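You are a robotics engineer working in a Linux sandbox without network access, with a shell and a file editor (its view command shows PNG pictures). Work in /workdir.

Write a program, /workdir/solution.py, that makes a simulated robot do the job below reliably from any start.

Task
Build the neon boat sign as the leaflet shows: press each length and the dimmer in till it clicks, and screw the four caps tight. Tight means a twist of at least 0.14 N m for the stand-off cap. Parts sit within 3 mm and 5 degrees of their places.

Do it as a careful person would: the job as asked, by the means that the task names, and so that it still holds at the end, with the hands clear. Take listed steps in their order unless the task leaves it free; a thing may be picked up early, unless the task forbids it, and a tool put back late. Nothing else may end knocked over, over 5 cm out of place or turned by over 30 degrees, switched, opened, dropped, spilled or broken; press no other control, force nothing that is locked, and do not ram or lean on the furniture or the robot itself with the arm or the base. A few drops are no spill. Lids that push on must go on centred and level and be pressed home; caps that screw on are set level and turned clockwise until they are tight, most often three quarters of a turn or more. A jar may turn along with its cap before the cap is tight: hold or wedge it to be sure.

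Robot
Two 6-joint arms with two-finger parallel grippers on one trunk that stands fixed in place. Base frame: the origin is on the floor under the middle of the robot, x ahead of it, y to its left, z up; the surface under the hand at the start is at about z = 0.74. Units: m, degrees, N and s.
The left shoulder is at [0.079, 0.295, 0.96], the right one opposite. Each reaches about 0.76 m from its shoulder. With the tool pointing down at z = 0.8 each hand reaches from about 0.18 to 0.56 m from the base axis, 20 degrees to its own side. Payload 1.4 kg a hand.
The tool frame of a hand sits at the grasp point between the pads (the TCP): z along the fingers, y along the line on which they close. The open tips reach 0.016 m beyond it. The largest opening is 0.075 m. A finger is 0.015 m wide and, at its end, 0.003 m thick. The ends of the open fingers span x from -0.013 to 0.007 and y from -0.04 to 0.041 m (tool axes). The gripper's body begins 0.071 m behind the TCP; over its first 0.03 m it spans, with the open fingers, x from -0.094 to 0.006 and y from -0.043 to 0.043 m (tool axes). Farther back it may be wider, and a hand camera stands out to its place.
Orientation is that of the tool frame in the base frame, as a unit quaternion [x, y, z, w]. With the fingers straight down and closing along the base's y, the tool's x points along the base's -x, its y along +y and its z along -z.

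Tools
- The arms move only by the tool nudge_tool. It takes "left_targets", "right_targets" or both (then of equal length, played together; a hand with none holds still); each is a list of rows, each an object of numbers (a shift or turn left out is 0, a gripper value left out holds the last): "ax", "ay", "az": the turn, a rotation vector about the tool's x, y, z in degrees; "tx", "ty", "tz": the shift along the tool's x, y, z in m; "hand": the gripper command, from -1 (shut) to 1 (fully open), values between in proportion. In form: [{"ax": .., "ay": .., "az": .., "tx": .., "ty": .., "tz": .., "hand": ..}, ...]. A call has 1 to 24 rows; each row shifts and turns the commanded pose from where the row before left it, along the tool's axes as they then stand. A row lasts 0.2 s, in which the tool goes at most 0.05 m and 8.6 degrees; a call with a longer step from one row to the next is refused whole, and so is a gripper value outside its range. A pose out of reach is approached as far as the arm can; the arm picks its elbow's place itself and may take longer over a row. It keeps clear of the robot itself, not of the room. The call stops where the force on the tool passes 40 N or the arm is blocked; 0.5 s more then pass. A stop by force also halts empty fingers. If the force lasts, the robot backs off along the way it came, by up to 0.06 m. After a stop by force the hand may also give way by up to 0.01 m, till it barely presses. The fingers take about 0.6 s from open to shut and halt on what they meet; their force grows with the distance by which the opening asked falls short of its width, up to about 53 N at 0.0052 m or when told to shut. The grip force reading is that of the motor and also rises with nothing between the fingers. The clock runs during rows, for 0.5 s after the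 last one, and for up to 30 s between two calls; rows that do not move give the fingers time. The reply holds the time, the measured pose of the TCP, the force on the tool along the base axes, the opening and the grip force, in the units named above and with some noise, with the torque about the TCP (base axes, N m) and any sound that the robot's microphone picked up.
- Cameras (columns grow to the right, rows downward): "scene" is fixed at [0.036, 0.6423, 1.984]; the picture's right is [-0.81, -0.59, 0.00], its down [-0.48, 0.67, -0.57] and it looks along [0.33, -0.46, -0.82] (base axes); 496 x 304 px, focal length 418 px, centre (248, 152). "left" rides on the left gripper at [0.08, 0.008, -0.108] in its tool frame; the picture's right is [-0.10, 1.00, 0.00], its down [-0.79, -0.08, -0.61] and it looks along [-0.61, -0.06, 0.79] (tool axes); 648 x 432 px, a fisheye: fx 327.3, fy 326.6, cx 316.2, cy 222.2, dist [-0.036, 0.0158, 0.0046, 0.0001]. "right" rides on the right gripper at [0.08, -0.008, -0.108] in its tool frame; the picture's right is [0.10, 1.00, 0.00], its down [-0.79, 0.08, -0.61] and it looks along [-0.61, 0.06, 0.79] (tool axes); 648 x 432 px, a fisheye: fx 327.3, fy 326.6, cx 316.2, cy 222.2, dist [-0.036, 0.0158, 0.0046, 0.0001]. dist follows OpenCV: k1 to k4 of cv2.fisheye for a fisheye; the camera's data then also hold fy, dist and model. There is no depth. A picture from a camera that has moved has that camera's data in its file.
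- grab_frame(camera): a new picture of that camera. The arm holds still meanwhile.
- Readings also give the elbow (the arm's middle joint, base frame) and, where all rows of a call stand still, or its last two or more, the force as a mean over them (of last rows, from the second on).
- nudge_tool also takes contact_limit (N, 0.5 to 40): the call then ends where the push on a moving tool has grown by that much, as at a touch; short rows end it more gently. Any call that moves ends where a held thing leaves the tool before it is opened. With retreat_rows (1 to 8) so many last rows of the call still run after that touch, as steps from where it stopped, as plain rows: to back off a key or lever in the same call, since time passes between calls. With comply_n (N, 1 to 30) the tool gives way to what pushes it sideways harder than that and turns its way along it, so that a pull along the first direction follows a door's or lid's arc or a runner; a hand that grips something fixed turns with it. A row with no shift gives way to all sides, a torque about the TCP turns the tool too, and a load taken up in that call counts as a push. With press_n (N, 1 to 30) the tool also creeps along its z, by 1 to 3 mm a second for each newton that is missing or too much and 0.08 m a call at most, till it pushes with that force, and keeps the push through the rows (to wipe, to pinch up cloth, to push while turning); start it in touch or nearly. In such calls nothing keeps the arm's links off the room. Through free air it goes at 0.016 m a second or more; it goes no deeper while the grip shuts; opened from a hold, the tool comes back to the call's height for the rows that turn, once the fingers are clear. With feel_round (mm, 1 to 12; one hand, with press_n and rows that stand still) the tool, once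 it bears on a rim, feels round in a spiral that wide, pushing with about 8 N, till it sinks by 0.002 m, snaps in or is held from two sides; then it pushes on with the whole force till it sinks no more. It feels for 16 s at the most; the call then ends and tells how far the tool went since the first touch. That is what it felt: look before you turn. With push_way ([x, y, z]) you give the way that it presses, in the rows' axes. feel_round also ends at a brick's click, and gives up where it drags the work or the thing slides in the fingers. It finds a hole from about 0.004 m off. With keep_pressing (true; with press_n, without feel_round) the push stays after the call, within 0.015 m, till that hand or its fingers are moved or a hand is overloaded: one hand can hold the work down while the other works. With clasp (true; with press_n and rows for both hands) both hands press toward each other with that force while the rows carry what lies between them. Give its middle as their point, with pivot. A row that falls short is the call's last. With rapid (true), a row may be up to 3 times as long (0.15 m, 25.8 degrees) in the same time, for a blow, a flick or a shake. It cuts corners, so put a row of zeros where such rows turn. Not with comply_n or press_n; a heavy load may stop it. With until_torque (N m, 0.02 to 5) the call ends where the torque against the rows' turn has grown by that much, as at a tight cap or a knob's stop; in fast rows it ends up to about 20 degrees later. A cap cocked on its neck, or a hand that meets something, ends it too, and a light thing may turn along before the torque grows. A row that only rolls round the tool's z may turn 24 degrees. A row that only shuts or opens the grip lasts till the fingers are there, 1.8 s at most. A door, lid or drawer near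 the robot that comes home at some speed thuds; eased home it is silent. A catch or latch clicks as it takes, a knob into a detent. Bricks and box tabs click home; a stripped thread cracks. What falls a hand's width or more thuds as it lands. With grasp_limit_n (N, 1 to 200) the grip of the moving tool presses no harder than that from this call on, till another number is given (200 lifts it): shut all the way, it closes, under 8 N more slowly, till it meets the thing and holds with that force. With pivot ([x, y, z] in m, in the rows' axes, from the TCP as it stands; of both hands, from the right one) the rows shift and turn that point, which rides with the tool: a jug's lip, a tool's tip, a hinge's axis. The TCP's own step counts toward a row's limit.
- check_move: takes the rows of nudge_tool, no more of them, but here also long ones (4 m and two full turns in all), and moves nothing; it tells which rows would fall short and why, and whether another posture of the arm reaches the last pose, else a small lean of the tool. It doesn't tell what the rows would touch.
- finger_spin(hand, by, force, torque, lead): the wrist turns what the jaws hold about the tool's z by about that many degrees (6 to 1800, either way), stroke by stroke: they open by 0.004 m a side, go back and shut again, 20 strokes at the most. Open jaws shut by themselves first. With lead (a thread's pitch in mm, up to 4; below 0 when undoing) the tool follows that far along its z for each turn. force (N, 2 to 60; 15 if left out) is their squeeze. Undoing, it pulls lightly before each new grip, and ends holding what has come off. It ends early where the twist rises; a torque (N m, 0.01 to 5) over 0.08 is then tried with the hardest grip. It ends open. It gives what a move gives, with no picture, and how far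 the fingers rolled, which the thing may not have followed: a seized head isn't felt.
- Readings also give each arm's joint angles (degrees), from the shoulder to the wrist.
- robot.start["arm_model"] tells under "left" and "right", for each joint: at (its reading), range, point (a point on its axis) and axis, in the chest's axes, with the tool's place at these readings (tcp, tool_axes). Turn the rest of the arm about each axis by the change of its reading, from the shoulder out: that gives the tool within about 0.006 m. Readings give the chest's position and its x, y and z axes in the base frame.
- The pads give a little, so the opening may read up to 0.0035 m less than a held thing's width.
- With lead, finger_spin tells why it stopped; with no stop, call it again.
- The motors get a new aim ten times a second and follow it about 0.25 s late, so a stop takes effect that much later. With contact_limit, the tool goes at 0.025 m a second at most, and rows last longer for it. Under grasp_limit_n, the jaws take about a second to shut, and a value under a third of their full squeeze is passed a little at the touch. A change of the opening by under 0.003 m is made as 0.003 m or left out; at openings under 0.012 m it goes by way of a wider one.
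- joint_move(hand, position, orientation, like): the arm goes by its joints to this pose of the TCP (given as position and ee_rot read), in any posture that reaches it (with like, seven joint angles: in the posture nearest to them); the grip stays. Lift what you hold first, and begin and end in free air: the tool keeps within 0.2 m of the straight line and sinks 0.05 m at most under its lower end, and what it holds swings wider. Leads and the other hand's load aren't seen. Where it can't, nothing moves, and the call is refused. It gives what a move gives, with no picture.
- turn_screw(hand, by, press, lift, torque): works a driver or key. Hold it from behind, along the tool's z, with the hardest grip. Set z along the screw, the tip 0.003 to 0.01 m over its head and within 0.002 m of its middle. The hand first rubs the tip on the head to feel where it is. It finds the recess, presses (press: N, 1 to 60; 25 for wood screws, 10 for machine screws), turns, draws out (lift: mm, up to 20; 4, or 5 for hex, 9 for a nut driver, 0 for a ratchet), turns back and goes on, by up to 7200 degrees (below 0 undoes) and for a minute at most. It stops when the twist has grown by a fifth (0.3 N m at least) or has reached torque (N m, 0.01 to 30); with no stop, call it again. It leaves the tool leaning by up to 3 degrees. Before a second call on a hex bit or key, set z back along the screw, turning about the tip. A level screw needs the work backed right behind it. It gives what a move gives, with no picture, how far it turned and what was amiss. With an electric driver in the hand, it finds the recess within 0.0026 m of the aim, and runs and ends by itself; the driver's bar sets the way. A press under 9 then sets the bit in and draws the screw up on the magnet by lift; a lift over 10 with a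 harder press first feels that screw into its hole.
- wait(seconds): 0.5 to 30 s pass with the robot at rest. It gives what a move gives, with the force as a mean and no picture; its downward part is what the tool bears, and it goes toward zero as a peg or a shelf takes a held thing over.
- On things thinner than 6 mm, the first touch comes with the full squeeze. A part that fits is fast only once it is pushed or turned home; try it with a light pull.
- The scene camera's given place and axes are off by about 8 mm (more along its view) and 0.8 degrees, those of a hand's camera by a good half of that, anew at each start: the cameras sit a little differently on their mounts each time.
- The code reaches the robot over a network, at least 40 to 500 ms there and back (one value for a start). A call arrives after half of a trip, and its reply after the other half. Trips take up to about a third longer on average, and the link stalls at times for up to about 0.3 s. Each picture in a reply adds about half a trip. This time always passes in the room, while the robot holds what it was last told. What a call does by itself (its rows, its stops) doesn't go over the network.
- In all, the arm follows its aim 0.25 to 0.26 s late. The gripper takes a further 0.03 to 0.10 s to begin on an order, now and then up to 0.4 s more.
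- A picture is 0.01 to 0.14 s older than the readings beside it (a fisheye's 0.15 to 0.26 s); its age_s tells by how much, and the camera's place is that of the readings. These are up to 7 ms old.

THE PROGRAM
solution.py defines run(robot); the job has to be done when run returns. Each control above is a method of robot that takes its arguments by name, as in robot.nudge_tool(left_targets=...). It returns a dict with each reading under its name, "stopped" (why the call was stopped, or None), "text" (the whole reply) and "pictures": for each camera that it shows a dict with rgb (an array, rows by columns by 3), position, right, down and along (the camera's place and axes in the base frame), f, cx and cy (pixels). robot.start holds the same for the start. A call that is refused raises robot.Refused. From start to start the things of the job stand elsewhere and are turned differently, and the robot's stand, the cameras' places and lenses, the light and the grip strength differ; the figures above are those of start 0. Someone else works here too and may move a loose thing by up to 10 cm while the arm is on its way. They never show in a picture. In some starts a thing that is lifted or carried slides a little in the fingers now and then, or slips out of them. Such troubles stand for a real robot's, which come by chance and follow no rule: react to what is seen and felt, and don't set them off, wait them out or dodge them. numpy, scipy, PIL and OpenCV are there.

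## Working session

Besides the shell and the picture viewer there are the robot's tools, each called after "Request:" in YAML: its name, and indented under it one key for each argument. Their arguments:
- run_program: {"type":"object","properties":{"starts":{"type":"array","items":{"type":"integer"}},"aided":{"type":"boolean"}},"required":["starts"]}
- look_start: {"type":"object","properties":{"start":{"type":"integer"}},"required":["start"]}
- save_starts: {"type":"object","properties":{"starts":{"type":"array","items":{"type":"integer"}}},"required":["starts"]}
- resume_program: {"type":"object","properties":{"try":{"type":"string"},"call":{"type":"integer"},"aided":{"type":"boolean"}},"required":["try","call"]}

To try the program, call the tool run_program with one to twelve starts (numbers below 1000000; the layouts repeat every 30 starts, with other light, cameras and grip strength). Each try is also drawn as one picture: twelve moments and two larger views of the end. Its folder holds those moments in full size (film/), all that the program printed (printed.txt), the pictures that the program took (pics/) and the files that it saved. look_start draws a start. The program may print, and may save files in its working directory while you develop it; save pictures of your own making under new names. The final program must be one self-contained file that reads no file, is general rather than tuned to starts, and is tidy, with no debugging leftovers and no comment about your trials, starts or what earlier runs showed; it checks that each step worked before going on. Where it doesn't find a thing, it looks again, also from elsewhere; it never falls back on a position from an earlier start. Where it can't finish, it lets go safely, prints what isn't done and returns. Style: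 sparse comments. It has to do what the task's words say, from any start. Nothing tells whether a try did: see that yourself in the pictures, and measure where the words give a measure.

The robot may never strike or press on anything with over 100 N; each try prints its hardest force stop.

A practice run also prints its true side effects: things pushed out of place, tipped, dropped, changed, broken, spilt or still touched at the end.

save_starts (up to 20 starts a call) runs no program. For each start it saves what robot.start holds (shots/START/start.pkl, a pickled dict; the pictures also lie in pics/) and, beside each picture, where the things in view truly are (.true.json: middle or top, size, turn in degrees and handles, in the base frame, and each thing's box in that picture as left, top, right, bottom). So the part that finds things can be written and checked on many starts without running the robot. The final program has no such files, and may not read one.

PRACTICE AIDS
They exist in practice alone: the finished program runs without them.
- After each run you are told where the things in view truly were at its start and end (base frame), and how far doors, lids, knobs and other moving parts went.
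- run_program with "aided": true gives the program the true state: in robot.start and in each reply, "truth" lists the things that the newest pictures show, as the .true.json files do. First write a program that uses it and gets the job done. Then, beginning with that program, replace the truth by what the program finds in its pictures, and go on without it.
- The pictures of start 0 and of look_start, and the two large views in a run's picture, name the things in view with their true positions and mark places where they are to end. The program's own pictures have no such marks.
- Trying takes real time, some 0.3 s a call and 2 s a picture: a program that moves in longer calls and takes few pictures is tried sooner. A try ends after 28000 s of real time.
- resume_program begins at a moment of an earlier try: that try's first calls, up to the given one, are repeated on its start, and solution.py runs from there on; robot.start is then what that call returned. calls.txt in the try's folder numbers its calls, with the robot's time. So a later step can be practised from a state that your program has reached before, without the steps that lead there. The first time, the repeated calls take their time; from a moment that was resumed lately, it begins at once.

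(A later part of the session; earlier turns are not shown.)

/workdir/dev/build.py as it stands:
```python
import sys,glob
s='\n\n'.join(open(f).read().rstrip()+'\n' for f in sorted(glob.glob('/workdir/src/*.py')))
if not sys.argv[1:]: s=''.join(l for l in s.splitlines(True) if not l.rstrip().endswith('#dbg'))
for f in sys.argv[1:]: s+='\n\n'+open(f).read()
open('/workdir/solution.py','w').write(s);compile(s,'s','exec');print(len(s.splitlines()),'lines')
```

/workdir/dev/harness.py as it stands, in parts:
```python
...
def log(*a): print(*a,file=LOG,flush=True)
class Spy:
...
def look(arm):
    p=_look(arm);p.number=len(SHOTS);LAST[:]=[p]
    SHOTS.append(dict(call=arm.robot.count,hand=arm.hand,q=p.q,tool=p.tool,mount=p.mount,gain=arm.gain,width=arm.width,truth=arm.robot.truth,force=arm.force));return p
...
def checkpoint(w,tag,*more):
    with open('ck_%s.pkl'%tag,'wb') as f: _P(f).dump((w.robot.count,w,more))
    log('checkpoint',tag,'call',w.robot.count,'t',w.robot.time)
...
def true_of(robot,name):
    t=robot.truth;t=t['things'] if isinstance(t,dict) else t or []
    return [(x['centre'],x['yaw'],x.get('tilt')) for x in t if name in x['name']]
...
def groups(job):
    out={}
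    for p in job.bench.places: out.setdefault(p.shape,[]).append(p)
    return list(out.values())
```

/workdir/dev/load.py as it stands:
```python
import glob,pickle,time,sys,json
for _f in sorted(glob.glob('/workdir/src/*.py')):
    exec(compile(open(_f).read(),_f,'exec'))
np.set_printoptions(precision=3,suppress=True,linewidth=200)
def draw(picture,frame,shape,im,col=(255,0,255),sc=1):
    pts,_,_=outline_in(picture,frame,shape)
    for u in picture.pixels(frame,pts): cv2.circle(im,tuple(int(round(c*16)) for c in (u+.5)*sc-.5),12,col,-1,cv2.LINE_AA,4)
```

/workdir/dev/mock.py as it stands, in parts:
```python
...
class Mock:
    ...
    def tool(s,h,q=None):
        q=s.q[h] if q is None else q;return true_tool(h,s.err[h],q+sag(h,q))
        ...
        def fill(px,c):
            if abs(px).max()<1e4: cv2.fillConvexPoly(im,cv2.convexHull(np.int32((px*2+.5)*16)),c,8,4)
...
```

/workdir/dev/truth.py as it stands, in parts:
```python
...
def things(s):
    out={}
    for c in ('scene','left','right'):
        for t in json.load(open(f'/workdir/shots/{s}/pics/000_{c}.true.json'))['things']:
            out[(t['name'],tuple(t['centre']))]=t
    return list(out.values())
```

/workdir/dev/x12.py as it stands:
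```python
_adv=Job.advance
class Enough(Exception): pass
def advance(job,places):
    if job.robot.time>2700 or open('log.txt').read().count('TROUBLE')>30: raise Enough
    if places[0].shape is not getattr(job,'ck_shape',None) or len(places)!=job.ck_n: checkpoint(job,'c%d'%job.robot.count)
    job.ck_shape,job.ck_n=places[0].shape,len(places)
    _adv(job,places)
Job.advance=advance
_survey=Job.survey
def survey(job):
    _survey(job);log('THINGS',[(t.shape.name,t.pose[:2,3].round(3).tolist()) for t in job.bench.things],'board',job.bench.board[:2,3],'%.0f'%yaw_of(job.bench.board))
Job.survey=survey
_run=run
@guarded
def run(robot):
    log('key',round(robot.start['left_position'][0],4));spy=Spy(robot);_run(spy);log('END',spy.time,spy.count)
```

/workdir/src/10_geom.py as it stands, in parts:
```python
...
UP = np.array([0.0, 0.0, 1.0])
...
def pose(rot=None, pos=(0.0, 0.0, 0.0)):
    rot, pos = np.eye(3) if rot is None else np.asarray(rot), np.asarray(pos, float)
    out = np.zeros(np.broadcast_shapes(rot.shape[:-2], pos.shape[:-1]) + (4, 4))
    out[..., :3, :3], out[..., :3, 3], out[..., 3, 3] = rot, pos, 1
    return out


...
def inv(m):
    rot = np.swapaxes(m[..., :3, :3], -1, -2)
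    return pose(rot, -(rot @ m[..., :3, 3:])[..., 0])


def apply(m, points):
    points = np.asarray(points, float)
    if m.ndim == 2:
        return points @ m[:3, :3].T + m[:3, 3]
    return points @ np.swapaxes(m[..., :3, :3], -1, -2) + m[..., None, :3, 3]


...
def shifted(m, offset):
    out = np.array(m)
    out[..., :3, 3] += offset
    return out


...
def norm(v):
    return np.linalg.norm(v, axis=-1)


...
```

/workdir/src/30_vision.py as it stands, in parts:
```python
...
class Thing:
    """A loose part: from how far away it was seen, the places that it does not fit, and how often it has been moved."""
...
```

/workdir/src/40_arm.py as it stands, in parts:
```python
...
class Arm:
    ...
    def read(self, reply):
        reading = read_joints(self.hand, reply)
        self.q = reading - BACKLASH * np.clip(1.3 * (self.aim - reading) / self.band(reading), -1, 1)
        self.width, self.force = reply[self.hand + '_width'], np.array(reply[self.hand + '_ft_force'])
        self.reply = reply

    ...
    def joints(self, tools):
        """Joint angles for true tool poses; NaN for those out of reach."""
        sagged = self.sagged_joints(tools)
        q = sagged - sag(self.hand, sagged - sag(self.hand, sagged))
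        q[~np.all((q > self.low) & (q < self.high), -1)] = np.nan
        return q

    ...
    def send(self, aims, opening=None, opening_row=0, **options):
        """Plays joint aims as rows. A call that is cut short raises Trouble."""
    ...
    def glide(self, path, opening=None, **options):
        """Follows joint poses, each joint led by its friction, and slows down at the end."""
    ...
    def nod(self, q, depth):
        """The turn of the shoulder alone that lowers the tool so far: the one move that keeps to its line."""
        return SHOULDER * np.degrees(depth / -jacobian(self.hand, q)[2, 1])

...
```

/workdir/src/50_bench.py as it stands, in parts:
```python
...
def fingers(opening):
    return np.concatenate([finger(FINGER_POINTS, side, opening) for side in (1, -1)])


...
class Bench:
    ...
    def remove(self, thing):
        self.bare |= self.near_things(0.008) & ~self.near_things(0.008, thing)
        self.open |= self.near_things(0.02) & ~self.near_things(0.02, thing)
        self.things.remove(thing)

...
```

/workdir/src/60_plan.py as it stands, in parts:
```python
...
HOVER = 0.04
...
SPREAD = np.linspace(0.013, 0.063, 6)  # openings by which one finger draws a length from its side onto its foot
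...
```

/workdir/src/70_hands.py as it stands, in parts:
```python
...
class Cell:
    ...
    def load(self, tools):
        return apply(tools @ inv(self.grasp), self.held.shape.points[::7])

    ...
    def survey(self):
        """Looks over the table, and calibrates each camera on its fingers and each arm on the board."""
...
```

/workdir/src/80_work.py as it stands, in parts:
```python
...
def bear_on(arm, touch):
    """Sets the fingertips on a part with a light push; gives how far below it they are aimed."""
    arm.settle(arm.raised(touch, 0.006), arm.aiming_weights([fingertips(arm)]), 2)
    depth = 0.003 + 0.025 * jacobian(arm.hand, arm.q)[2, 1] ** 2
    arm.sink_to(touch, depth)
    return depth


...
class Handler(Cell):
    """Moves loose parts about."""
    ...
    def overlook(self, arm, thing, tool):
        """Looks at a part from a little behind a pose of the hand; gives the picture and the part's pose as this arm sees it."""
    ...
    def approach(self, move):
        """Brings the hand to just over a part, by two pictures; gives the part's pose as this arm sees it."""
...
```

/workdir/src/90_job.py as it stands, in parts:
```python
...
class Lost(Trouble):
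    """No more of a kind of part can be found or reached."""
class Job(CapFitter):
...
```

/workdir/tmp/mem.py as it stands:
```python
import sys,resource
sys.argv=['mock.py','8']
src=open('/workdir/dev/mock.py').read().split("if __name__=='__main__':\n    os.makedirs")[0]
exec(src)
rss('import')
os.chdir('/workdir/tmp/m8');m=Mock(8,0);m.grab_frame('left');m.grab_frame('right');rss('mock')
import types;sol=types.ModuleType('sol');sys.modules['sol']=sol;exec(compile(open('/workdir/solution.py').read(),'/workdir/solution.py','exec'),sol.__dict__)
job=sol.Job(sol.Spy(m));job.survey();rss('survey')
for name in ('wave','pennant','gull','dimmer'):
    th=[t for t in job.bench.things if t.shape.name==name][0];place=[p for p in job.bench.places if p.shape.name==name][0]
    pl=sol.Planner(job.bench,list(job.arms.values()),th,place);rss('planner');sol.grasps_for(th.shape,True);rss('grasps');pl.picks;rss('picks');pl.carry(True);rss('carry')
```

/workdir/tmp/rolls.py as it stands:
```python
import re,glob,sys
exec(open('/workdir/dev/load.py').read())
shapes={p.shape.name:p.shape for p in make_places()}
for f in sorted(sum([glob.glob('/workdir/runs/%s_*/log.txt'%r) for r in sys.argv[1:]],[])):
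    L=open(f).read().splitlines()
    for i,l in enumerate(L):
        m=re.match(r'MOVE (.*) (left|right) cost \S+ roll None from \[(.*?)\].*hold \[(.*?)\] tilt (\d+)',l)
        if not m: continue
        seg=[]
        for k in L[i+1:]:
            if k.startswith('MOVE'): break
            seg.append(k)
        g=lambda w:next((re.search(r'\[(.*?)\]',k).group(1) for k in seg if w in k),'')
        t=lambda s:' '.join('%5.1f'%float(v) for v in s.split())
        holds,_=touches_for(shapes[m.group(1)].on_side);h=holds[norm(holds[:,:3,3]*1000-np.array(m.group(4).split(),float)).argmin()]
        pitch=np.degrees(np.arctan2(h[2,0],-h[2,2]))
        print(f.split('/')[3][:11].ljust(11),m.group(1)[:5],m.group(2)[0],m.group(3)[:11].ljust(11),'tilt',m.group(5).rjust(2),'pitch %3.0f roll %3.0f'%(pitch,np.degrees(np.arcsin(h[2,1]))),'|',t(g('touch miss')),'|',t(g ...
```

```bash
cd /workdir; python3 dev/build.py dev/harness.py dev/x12.py; (OMP_NUM_THREADS=1 python3 tmp/mem.py | head -4) ; python3 tmp/rolls.py 026 | cut -c5-
```

```text
2478 lines
import 84 85
mock 130 117
survey 232 162
planner 232 162
start1  deck  l 0.55 0.32 0 tilt 14 pitch -12 roll  -8 |  -0.1   0.0   0.2 |  -1.5  -4.4  -7.4 OK
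start1  mast r 0.27 0.06 0 tilt 14 pitch -12 roll   8 |  -1.2  -0.5  -1.5 |   2.0  -8.0  -8.2 OK
start1  penna r 0.24 0.02 0 tilt 15 pitch  15 roll   0 |  |  no
start1  penna l 0.24 0.03 0 tilt 17 pitch  15 roll  -8 |  |  no
start1  penna l 0.24 0.1  0 tilt 17 pitch  15 roll  -8 |  -1.1   1.3  -1.7 |  -4.2   7.1  -9.8 no
start1  penna r  0.39 -0.46 tilt 25 pitch -24 roll  -8 |  -0.8  -1.2  -0.7 |  -4.3  -8.6  -7.2 OK
start1  horiz r  0.46 -0.38 tilt  8 pitch   0 roll  -8 |   1.5  -0.4   1.0 |  -2.3  -6.9  -5.8 OK
start1  long  l 0.53 0.22 0 tilt 14 pitch -12 roll  -8 |  -0.2  -0.4  -0.1 |  -2.5  -7.6  -6.9 OK
start1  short l 0.3  0.26 0 tilt  0 pitch   0 roll   0 |   0.7   0.8  -0.9 |   1.1   9.2 -10.2 no
start1  short l 0.3  0.26 0 tilt 17 pitch  15 roll  -8 |  -0.5  -0.5  -0.9 |  -0.3 -17.4   5.1 no
start1  short r 0.27 0.02 0 tilt 14 pitch -12 roll   8 |  -1.9   0.6  -1.4 |   1.5  -5.7  -8.0 OK
start10 deck  l 0.46 0.35 0 tilt  8 pitch   0 roll  -8 |   0.7  -0.2  -0.1 |  -1.9  -8.0  -7.3 no
start10 deck  l 0.46 0.35 0 tilt 25 pitch -24 roll  -8 |   1.3   0.1  -0.5 |  -0.5 -10.2  -6.9 no
start10 deck  r 0.27 0.   0 tilt  8 pitch   0 roll   8 |  -0.1  -0.6   0.2 |   2.5  -8.6  -6.5 OK
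start10 penna l 0.27 0.35 0 tilt  0 pitch   0 roll   0 |  -1.5  -2.5   0.0 |  -2.7 -21.1   2.6 no
start10 penna r  0.3  -0.03 tilt  8 pitch   0 roll  -8 |   1.6  -0.1  -0.2 |  -2.7  -4.3  -7.5 OK
start10 horiz r  0.49 -0.42 tilt  8 pitch   0 roll   8 |   0.2  -0.3  -0.1 |   0.1  -4.8  -7.1 OK
start10 long  l  0.27 -0.03 tilt  8 pitch   0 roll  -8 |   1.0  -0.3   0.5 |  -1.6  -5.9  -6.5 no
start10 long  r  0.27 -0.03 tilt  8 pitch   0 roll   8 |  -2.7   1.2   0.3 |   0.1  -6.4  -6.7 OK
start10 short l 0.37 0.25 0 tilt  8 pitch   0 roll  -8 |   0.3  -0.8  -0.6 |  -0.4  -2.7  -8.1 no
start10 short l 0.37 0.26 0 tilt  8 pitch   0 roll   8 |   0.4  -1.1  -0.4 |   0.4  -3.1  -6.5 no
start10 short r  0.27 -0.   tilt  8 pitch   0 roll   8 |   0.1   0.1  -0.8 |   2.7  -7.8  -7.4 OK
start11 deck  l 0.42 0.38 0 tilt  8 pitch   0 roll   8 |   0.1   0.0   1.1 |   4.3 -11.4  -4.9 OK
start11 mast l 0.4  0.54 0 tilt  8 pitch   0 roll   8 |  -1.5  -1.7   1.2 |   0.5  -7.3  -5.9 OK
start11 penna l 0.52 0.41 0 tilt 14 pitch -12 roll   8 |  -0.2  -0.1  -1.2 |   1.1  -9.5  -8.1 no
start11 penna l 0.52 0.41 0 tilt  0 pitch   0 roll   0 |   0.9  -1.6  -1.1 |   4.0  -4.9 -11.5 no
start11 penna l 0.37 0.48 0 tilt 17 pitch  15 roll   8 |  -1.3   0.5   0.0 |   2.7  -6.2  -6.6 no
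start11 penna l 0.37 0.48 0 tilt 25 pitch -24 roll   8 |  -0.6   0.1  -1.3 |  -0.3  -3.1  -7.6 no
start11 penna l 0.39 0.39 0 tilt 25 pitch -24 roll   8 |  -0.1  -0.5  -1.1 |   4.6  -8.0  -7.3 OK
start11 horiz r  0.37 -0.26 tilt  8 pitch   0 roll   8 |  -0.8   1.0   1.0 |   3.1  -1.3  -6.7 OK
start11 long  r 0.34 0.09 0 tilt 14 pitch -12 roll   8 |  -0.8  -1.0  -0.8 |   0.3 -12.2  -7.1 OK
start11 short l 0.46 0.44 0 tilt  8 pitch   0 roll  -8 |   1.3  -0.8  -0.6 |  -3.1 -10.6  -7.8 OK
start17 penna l 0.4  0.42 0 tilt  8 pitch   0 roll   8 |   0.2  -0.4  -0.1 |   4.1  -4.2  -6.8 OK
start17 horiz r  0.34 -0.56 tilt  8 pitch   0 roll   8 |   0.3   0.3   0.8 |   4.7  -3.8  -6.0 OK
start17 long  l 0.46 0.43 0 tilt  8 pitch   0 roll  -8 |   0.3   0.8   0.5 |  -0.7  -7.3  -6.9 OK
start17 short l 0.54 0.35 0 tilt 14 pitch -12 roll  -8 |  -0.1   0.1  -1.2 |  -2.3  -8.5  -7.4 no
start17 short l 0.54 0.35 0 tilt  8 pitch   0 roll  -8 |  -0.5  -0.9  -1.7 |  -8.8  -7.7  -8.2 OK
start20 deck  l 0.35 0.37 0 tilt  8 pitch   0 roll   8 |  -1.0   0.1   1.1 |   3.8  -5.4  -5.4 OK
start20 mast r 0.29 0.14 0 tilt 14 pitch -12 roll   8 |   2.2  -1.3  -1.5 |   6.4  -9.6  -7.8 OK
start20 penna l 0.6  0.24 0 tilt 25 pitch -24 roll  -8 |   0.9   0.2  -0.9 |  -1.4  -8.6  -7.0 OK
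start20 horiz r  0.31 -0.37 tilt  8 pitch   0 roll  -8 |   0.1  -0.7   1.7 |  -5.5  -7.8  -4.8 OK
start20 long  l 0.41 0.18 0 tilt  8 pitch   0 roll  -8 |   0.1  -0.2   0.7 |  -0.1 -20.4   6.7 no
start20 long  l 0.41 0.18 0 tilt  8 pitch   0 roll   8 |  -0.2  -0.7   0.7 |  -1.2 -18.7   6.8 no
start20 long  r  0.39 -0.43 tilt  8 pitch   0 roll  -8 |   0.6  -0.6   0.3 |  -2.4  -2.8  -7.5 OK
start20 short l 0.32 0.3  0 tilt  8 pitch   0 roll  -8 |   0.3   0.1  -0.4 |  -3.8  -3.0  -7.7 OK
start22 mast l 0.46 0.33 0 tilt  8 pitch   0 roll  -8 |   0.0  -0.1  -0.2 |  -1.1  -5.3  -8.2 OK
start26 deck  l 0.55 0.43 0 tilt  8 pitch   0 roll  -8 |   0.6   0.2   0.3 |  -0.7  -7.6  -6.1 OK
start26 mast l 0.45 0.21 0 tilt  8 pitch   0 roll  -8 |   0.6   0.9   0.3 |   1.1  -9.7  -7.0 OK
start26 penna r  0.32 -0.04 tilt  8 pitch   0 roll  -8 |   0.0   0.2  -0.8 |  -4.0  -5.5  -8.4 no
start26 penna l  0.32 -0.04 tilt  8 pitch   0 roll  -8 |  -0.6   0.1  -0.8 |  -1.3  -3.1  -8.7 no
start26 penna l  0.32 -0.09 tilt 14 pitch -12 roll   8 |  -0.7   1.2  -0.7 |  -2.1  -5.1  -7.5 OK
start26 horiz l  0.32 -0.05 tilt  8 pitch   0 roll   8 |  -1.2  -0.5   1.5 |   2.9  -6.8  -5.4 OK
start26 long  r  0.32 -0.05 tilt 14 pitch -12 roll   8 |   0.7  -0.6  -1.0 |   0.6  -4.6  -7.8 OK
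start26 short l 0.43 0.36 0 tilt  8 pitch   0 roll   8 |  -0.1  -0.4  -0.3 |   3.5  -2.3  -7.3 OK
start28 deck  l 0.37 0.29 0 tilt  8 pitch   0 roll   8 |  -0.0  -0.6   0.9 |   1.4  -5.3  -6.5 OK
start28 mast l 0.56 0.07 0 tilt 24 pitch -24 roll   0 |   1.5   0.9  -0.3 |   0.3   3.0 -11.0 OK
start28 penna l 0.29 0.27 0 tilt  8 pitch   0 roll  -8 |   0.6  -0.0  -0.2 |  -1.3  -5.1  -8.1 OK
start28 horiz r  0.57 -0.18 tilt  8 pitch   0 roll   8 |  -0.7  -1.1  -0.5 |  -1.7 -21.6   5.2 no
start28 horiz r  0.57 -0.18 tilt 24 pitch -24 roll   0 |   1.8  -0.3  -1.8 |   1.1   1.6 -11.4 OK
start28 long  l 0.26 0.52 0 tilt  8 pitch   0 roll  -8 |   1.2   0.1   0.8 |  -2.7  -7.8  -6.0 OK
start28 short l 0.36 0.2  0 tilt  8 pitch   0 roll  -8 |   0.6  -0.2   0.1 |  -3.1  -8.6  -6.4 OK
start5  deck  l 0.43 0.23 0 tilt  8 pitch   0 roll  -8 |  -0.8   0.6   1.4 |  -5.9  -9.4  -5.1 no
start5  deck  l 0.43 0.23 0 tilt 25 pitch -24 roll  -8 |  -0.5  -0.2   0.2 |  -4.5  -7.6  -6.5 OK
start5  penna l 0.39 0.49 0 tilt  8 pitch   0 roll  -8 |  -0.4  -0.5  -1.4 |  -1.3 -10.8  -8.2 OK
start5  horiz r  0.4  -0.39 tilt  8 pitch   0 roll  -8 |   0.5   0.0   1.6 |  -1.7 -10.0  -5.7 OK
start5  long  l 0.27 0.12 0 tilt  8 pitch   0 roll  -8 |   1.4  -1.8   1.2 |  -2.5   1.9  -7.5 OK
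start5  short l 0.46 0.49 0 tilt  8 pitch   0 roll   8 |  -0.2  -0.5  -0.9 |   1.6  -8.6  -7.6 OK
start8  deck  l 0.56 0.12 0 tilt 24 pitch -24 roll   0 |  -0.0   0.6  -1.0 |   1.5   2.7 -11.3 no
start8  deck  l 0.42 0.24 0 tilt 17 pitch  15 roll   8 |  -3.2  -1.2   1.6 |   1.1  -7.6  -5.1 OK
start8  mast l 0.25 0.12 0 tilt  8 pitch   0 roll   8 |  -0.8   0.4   0.9 |  -0.8  -3.7  -6.7 OK
start8  penna l 0.25 0.46 0 tilt  8 pitch   0 roll  -8 |  -0.5  -0.7  -0.3 |  -3.7  -3.9  -7.9 OK
start8  horiz r  0.56 -0.43 tilt 14 pitch -12 roll   8 |  -1.1   0.0  -0.4 |   1.0  -2.1  -8.1 no
start8  horiz r  0.56 -0.43 tilt 25 pitch -24 roll   8 |   1.1   0.1  -1.1 |   3.6  -1.5  -8.4 no
start8  horiz r  0.27 -0.62 tilt 17 pitch  15 roll   8 |  -0.5   1.0  -0.3 |   3.4  -2.9  -6.6 no
start8  horiz r  0.27 -0.62 tilt  8 pitch   0 roll   8 |  -0.4   0.2  -0.1 |   2.4  -5.0  -7.8 no
start8  horiz r  0.22 -0.65 tilt  8 pitch   0 roll   8 |   0.5  -0.5  -0.3 |   5.8   0.1  -8.3 no
start8  horiz r  0.22 -0.65 tilt  8 pitch   0 roll  -8 |   0.2  -0.9  -0.2 |  -3.9  -9.7  -6.6 no
start8  horiz r  0.2  -0.6  tilt 25 pitch -24 roll   8 |  -1.3  -0.2   0.4 |  -0.1   2.8  -7.0 no
start8  long  l 0.47 0.29 0 tilt  8 pitch   0 roll  -8 |   1.2   3.4   0.8 |  no
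  File "/workdir/tmp/mem.py", line 12, in <module>
    pl=sol.Planner(job.bench,list(job.arms.values()),th,place);rss('planner');sol.grasps_for(th.shape,True);rss('grasps');pl.picks;rss('picks');pl.carry(True);rss('carry')
                                                                                                            ~~~^^^^^^^^^^
  File "/workdir/tmp/mem.py", line 5, in rss
                ~~~~~^^^^^^^^^^^^^^^^^^^^^^^^^^^^^^^^^^^^^^^^^^^^^^^^^^^^^^^^^^^^^^^^^^^^^^^^^^^^^^^^^^^^^^^^^^^^^^^^^^^^^^^^^^^^
BrokenPipeError: [Errno 32] Broken pipe
Exception ignored on flushing sys.stdout:
BrokenPipeError: [Errno 32] Broken pipe
```

```bash
cd /workdir; cat dev/an.py | head -40; grep -n -A14 "roll None" runs/026_start10/log.txt | sed -n 1,34p | cut -c1-200
```

```text
exec(open('/workdir/dev/load.py').read())
import os
_src=open('/workdir/dev/harness.py').read().replace("open('log.txt','w')","sys.stdout");exec(_src)
def load_run(d):
    shots,calls=pickle.load(open(f'/workdir/runs/{d}/calls.pkl','rb'))
    files=sorted(glob.glob(f'/workdir/runs/{d}/pics/*.png'),key=lambda f:int(os.path.basename(f).split('_')[0]))
    files=[f for f in files if not os.path.basename(f).startswith('000')][-len(shots):]
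    for s,f in zip(shots,files): s['file']=f
    return shots,calls
def pic(s):
    j=json.load(open(s['file'][:-3]+'json'));j['rgb']=cv2.imread(s['file'])[...,::-1].copy()
    p=Picture(j,s['gain'],s['mount'],s['width']);p.q,p.hand=s['q'],s['hand'];p.place(s['tool']);p.raw=j['rgb'][...,::-1].copy();return p
def sheet(ims,cols,out='/workdir/tmp/m.png'):
    ims=list(ims);ims+=[ims[0]*0]*(-len(ims)%cols)
    cv2.imwrite(out,np.vstack([np.hstack(ims[i:i+cols]) for i in range(0,len(ims),cols)]))
def crop(p,solids=(),box=(190,450,32,312),sc=1.3,text=''):
    im=cv2.resize(p.raw,None,fx=sc,fy=sc,interpolation=cv2.INTER_CUBIC)
    for i,(f,s) in enumerate(solids): draw(p,f,s,im,[(255,0,255),(0,255,255),(0,0,255)][i%3],sc)
    x0,x1,y0,y1=(int(v*sc) for v in box);im=im[y0:y1,x0:x1][::-1,::-1].copy()
    cv2.putText(im,text,(4,14),0,.5,(0,255,255),1);return im
84:MOVE deck line left cost 0.1 roll None from [0.46 0.35 0.74] to [-0.06 -0.04] hold [ 6.4  -0.71 28.75] tilt 8 t 377.3 call 151
85-  ways [48.0, 5.2, 8.4]
86-  spot 49 deck line 67 1.00 sd 0.5 [ 1.15  0.5  -2.98  0.01  0.06  0.03]
87-  close 52 0.96 [ 1.09  0.57  0.58  0.02  0.03 -0.06] open 0.013 z -2.4
88-  touch miss [ 0.71 -0.21 -0.07] F [-8.  -0.3  5.7]
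89-  drag miss [-1.85 -8.04 -7.27] F [-6.7 -2.   5.8] w 0.0626
90-  ways [49.5, 7.8, 10.9]
91-  spot 51 deck line 67 1.00 sd 0.5 [  0.13 -12.83  -2.95   0.02   0.04   0.12]
92-TROUBLE the deck line rests on another side than expected 
93-  FOOT 52 eye [ -45.06 -115.96  132.24] [1.4, 1.5] False
94-  crease 0.08
95-  spot 52 deck line 63 1.00 sd 0.7 [ 0.41 -2.14 -0.77  0.    0.01 -0.2 ]
96:MOVE deck line left cost 2.3 roll None from [0.46 0.35 0.74] to [-0.06 -0.04] hold [-0.66 -0.54 29.96] tilt 25 t 408.3 call 164
97-  ways [56.8, 6.2, 21.7]
98-  spot 53 deck line 66 0.99 sd 1.2 [-0.4   2.2  -1.07  0.01  0.09 -0.14]
99-  close 59 0.97 [-0.36 -0.42  0.09  0.03  0.04  0.18] open 0.013 z -1.0
100-  touch miss [ 1.28  0.1  -0.53] F [-2.6  1.2  5.3]
101-  drag miss [ -0.45 -10.18  -6.88] F [-2.5 -0.6 10.3] w 0.0626
102-  ways [53.0, 7.3, 15.9]
103-  spot 55 deck line 66 0.99 sd 1.2 [ -0.55 -14.02  -1.36   0.01   0.09   0.11]
104-TROUBLE the deck line rests on another side than expected 
105-  FOOT 56 eye [ -45.02 -113.61  136.61] [1.4, 2.1] False
106-  crease 0.06
107-  spot 56 deck line 61 1.00 sd 0.8 [ 0.57 -0.95 -0.83 -0.    0.02  0.  ]
108-MOVE deck line left cost 4.0 carry [0.27 0.  ] from [0.47 0.35 0.74] to [-0.06 -0.04] hold [-24.55   0.    18.5 ] tilt 0 t 439.5 call 177
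109-  ways [141.0, 8.9, 10.7]
110-  spot 57 deck line 65 0.97 sd 0.7 [-0.41  0.63 -2.11 -0.03  0.07  0.01]
--
119:MOVE deck line right cost 0.1 roll None from [0.27 0.   0.74] to [-0.06 -0.04] hold [-6.4  -0.71 28.75] tilt 8 t 481.6 call 193
120-  ways [37.2, 2.7, 4.4]
121-  spot 62 deck line 67 1.00 sd 0.5 [-1.48  2.   -1.1   0.   -0.01 -0.5 ]
122-  close 53 0.98 [-0.21 -0.3  -0.28  0.03 -0.05  0.22] open 0.013 z -1.4
123-  touch miss [-0.12 -0.56  0.16] F [-0.2 -0.8  5.3]
124-  drag miss [ 2.45 -8.6  -6.47] F [-0.7 -0.8  6.7] w 0.0632
```

```bash
cd /workdir; cat > dev/x14.py <<'EOF'
class Enough(Exception): pass
KEYS={}
for _s in range(40):
    _d=pickle.load(open('/workdir/shots/%d/start.pkl'%_s,'rb'));KEYS[(*np.round(_d['left_position'],4),*np.round(_d['right_position'],4))]=_s
del _d
R=' r2 r3 r4 r7 r9 r10'
PLAN={11:'n4'+R,17:'n2 n4'+R,4:'n4'+R,7:'n4'+R,0:'n4'+R,13:'n4'+R,22:'n4'+R,26:'n9 n12'+R,19:'n7'+R,8:'n0'+R,3:'n6'+R,21:'n1'+R}
_adv=Job.advance
def advance(job,places):
    if job.robot.time>job.limit or open('log.txt').read().count('TROUBLE')>14: raise Enough
    if job.mode=='r' and all(t.shape is t.shape.upright for t in job.bench.things if t.shape.upright is places[0].shape): raise Lost('rolled')
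    checkpoint(job,'c%d'%job.robot.count)
    _adv(job,places)
Job.advance=advance
COUNT=[0]
def roll_over(self, move):
    arm, thing = move.arm, move.thing
    var=COUNT[0]%3;COUNT[0]+=1;name=thing.shape.name;states=[]
    lies = self.approach(move)
    def state(tag,look=True):
        if look: arm.look()
        t=true_of(self.robot,name)
        if not t: return
        c,_,tilt=t[0]
        if not states: states.append(np.array(c))
        d=(np.array(c)-states[0])@lies[:3,:3]*1000
        pts=apply(inv(lies)@arm.tool,fingers(arm.width));pts=pts[pts[:,1]>apply(inv(lies),arm.tool[:3,3])[1]];tip=pts[pts[:,2].argmin()]*1000
        log('  RS',tag,'pic',len(SHOTS)-1,'w %.0f'%(arm.width*1000),'part dy %.0f dz %.0f tilt'%(d[1],d[2]),tilt,'tip y %.1f z %.1f'%tuple(tip[1:]),'Fy %.1f Fz %.1f'%(arm.force@lies[:3,1],arm.force[2]))
    log('  ROLLVAR',var,name,arm.hand,'pitch %.0f roll %.0f'%(np.degrees(np.arctan2(move.hold[2,0],-move.hold[2,2])),np.degrees(np.arcsin(move.hold[2,1]))))
    state('above',False)
    touch = lies @ move.hold
    bear_on(arm, touch)
    state('touch')
    self.bench.remove(thing)
    thing = Thing(thing.shape.upright, thing.pose @ pose(None, (0, 0.0135, 0)))
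    self.bench.things.append(thing)
    if var==0:
        arm.send(np.linspace(arm.aim, arm.aim + arm.nod(arm.q, 0.005), len(SPREAD))[1:], SPREAD[1:]);state('drag')
    elif var==1:
        ws=np.linspace(0.013,0.063,8)
        for aim,w in zip(np.linspace(arm.aim, arm.aim + arm.nod(arm.q, 0.005), len(ws))[1:],ws[1:]):
            arm.send([aim],w);state('step')
    else:
        ws=np.linspace(0.013,0.063,15)
        arm.send(np.linspace(arm.aim, arm.aim + arm.nod(arm.q, 0.005), len(ws))[1:], ws[1:]);state('drag')
    arm.glide(arm.joints(np.array([shifted(touch, height * UP) for height in (0.015, HOVER)])))
    try: self.overlook(arm, thing, shifted(touch, lies[:3, 1] * 0.012))
    finally: state('end',False)
    log('  ROLLED')
Handler.roll_over=roll_over
@guarded
def run(robot):
    k=np.r_[robot.start['left_position'],robot.start['right_position']];s=KEYS[min(KEYS,key=lambda a:norm(k-a))];log('start',s)
    robot=Spy(robot);job=Job(robot);job.survey();checkpoint(job,'survey');job.limit=640;COUNT[0]=s
    log('THINGS',[(t.shape.name,t.pose[:2,3].round(3).tolist()) for t in job.bench.things])
    G=groups(job)
    try:
        for item in PLAN[s].split():
            job.mode,i=item[0],int(item[1:])
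            job.fill(G[i])
    except Enough: pass
    log('END',robot.time,[(p.shape.name,p.state) for p in job.bench.places if p.state!='empty'])
EOF
python3 dev/build.py dev/harness.py dev/x14.py; sed -n 60,140p dev/mock.py | tail -12 | cut -c1-260; (OMP_NUM_THREADS=1 timeout 280 python3 dev/mock.py 22 | tail -5; tail -30 tmp/m22/log.txt | cut -c1-160)
```

```text
2524 lines
                for pair in zip(r,r[1:]): fill(np.concatenate(pair),(115,118,116) if t.shape.name=='cap' else RGB[t.shape.colour])
                if t.shape.name=='cap': fill(r[-1],RGB['steel'])
        for c,side in zip(FINGER_CORNERS,(SIDE[camera],-SIDE[camera])):
            c=finger(np.r_[c,[(-.05,.01,-.06)]],side,s.w[camera])
            for idx in ([0,1,2,5,4],[2,3,6,5]): fill(P.pixels(P.tool,c[idx]),(25,25,28))
        shot['rgb']=cv2.resize(im,None,fx=.5,fy=.5,interpolation=cv2.INTER_AREA);s.t+=.4;s.n=getattr(s,'n',0)+1
        if os.environ.get('PICS'): cv2.imwrite('mock%03d.png'%(s.n-1),shot['rgb'][...,::-1])
        r=s.reply();r['pictures']={camera:shot};return r
if __name__=='__main__':
    os.makedirs('/workdir/tmp/m'+sys.argv[1],exist_ok=True);os.chdir('/workdir/tmp/m'+sys.argv[1]);m=Mock(int(sys.argv[1]),float(sys.argv[2]) if sys.argv[2:] else 0)
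    import types;sol=types.ModuleType('sol');sys.modules['sol']=sol;exec(compile(open('/workdir/solution.py').read(),'/workdir/solution.py','exec'),sol.__dict__)
    t0=_t.time();sol.run(m);print('t %.0f cpu %.0f fixed %d MB %d'%(m.t,_t.time()-t0,len(m.fixed),__import__('resource').getrusage(0).ru_maxrss/1000))
t 379 cpu 30 fixed 0 MB 278
  grip miss [ 0.03 -0.23 -0.24  0.35 -0.11  0.07]
  hold 67 w 14.7 17 0.74 0.74 doubt 98 99 [-0.08 -0.78  0.13 -0.29 -0.01  0.11]
  hold 68 w 14.7 17 0.74 0.74 doubt 99 97 [-0.09 -0.83  0.13 -0.29  0.01  0.1 ]
  put miss [-0.09 -0.16 -1.44  0.16  0.03 -0.09] F [-2.32  3.59  7.67]
checkpoint c222 call 222 t 323.9999999999963
  FOOT 69 eye [-16.46 118.78 133.98] [8.9, 0.5] False
  crease 0.00
  spot 69 long gleam 52 1.00 sd 0.7 [ -0.08  -0.6   -0.37  -0.     0.   179.72]
MOVE long gleam left cost 0.1 roll None from [ 0.3  -0.02  0.74] to [ 0.11 -0.05] hold [ 6.4  -0.71 28.75] tilt 8 t 334.19999999999584 call 225
  ways [36.8, 0.4, 3.6]
  spot 70 long gleam 51 1.00 sd 0.6 [-0.17 -1.33  0.2   0.    0.    0.11]
  close 42 1.00 [-0.27 -0.25  0.12  0.    0.   -0.09] open 0.013 z 0.3
  ROLLVAR 2 long gleam left pitch 0 roll -8
  ways [0.5, 21.5, 22.7]
  spot 74 long gleam 51 1.00 sd 0.7 [ 0.19 -1.33  0.03  0.01  0.   -0.27]
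  ROLLED
LOST rolled
checkpoint c238 call 238 t 358.7999999999949
  FOOT 75 eye [ -2.35 120.55 133.94] [0.5, 5.1] False
  crease 0.00
  spot 75 short gleam 36 1.00 sd 1.3 [  1.57   3.83  -0.08  -0.     0.   179.21]
MOVE short gleam left cost 0.2 roll None from [0.4  0.33 0.74] to [ 0.11 -0.08] hold [-6.4  -0.71 28.75] tilt 8 t 362.7999999999947 call 240
  ways [66.9, 6.0, 0.3]
  spot 76 short gleam 35 1.00 sd 0.8 [  -0.54    1.68    0.2     0.      0.01 -179.51]
  close 26 0.96 [ 0.32 -0.05  0.26  0.02 -0.01  0.06] open 0.013 z 0.7
  ROLLVAR 0 short gleam left pitch 0 roll 8
  ways [64.6, 65.1, 120.2]
  spot 80 short gleam 17 0.49 sd 1.3 [  0.76 -13.46   1.16   0.01   0.     2.01]
TROUBLE the short gleam does not lie where it was seen 
END 379.3999999999942 []
```

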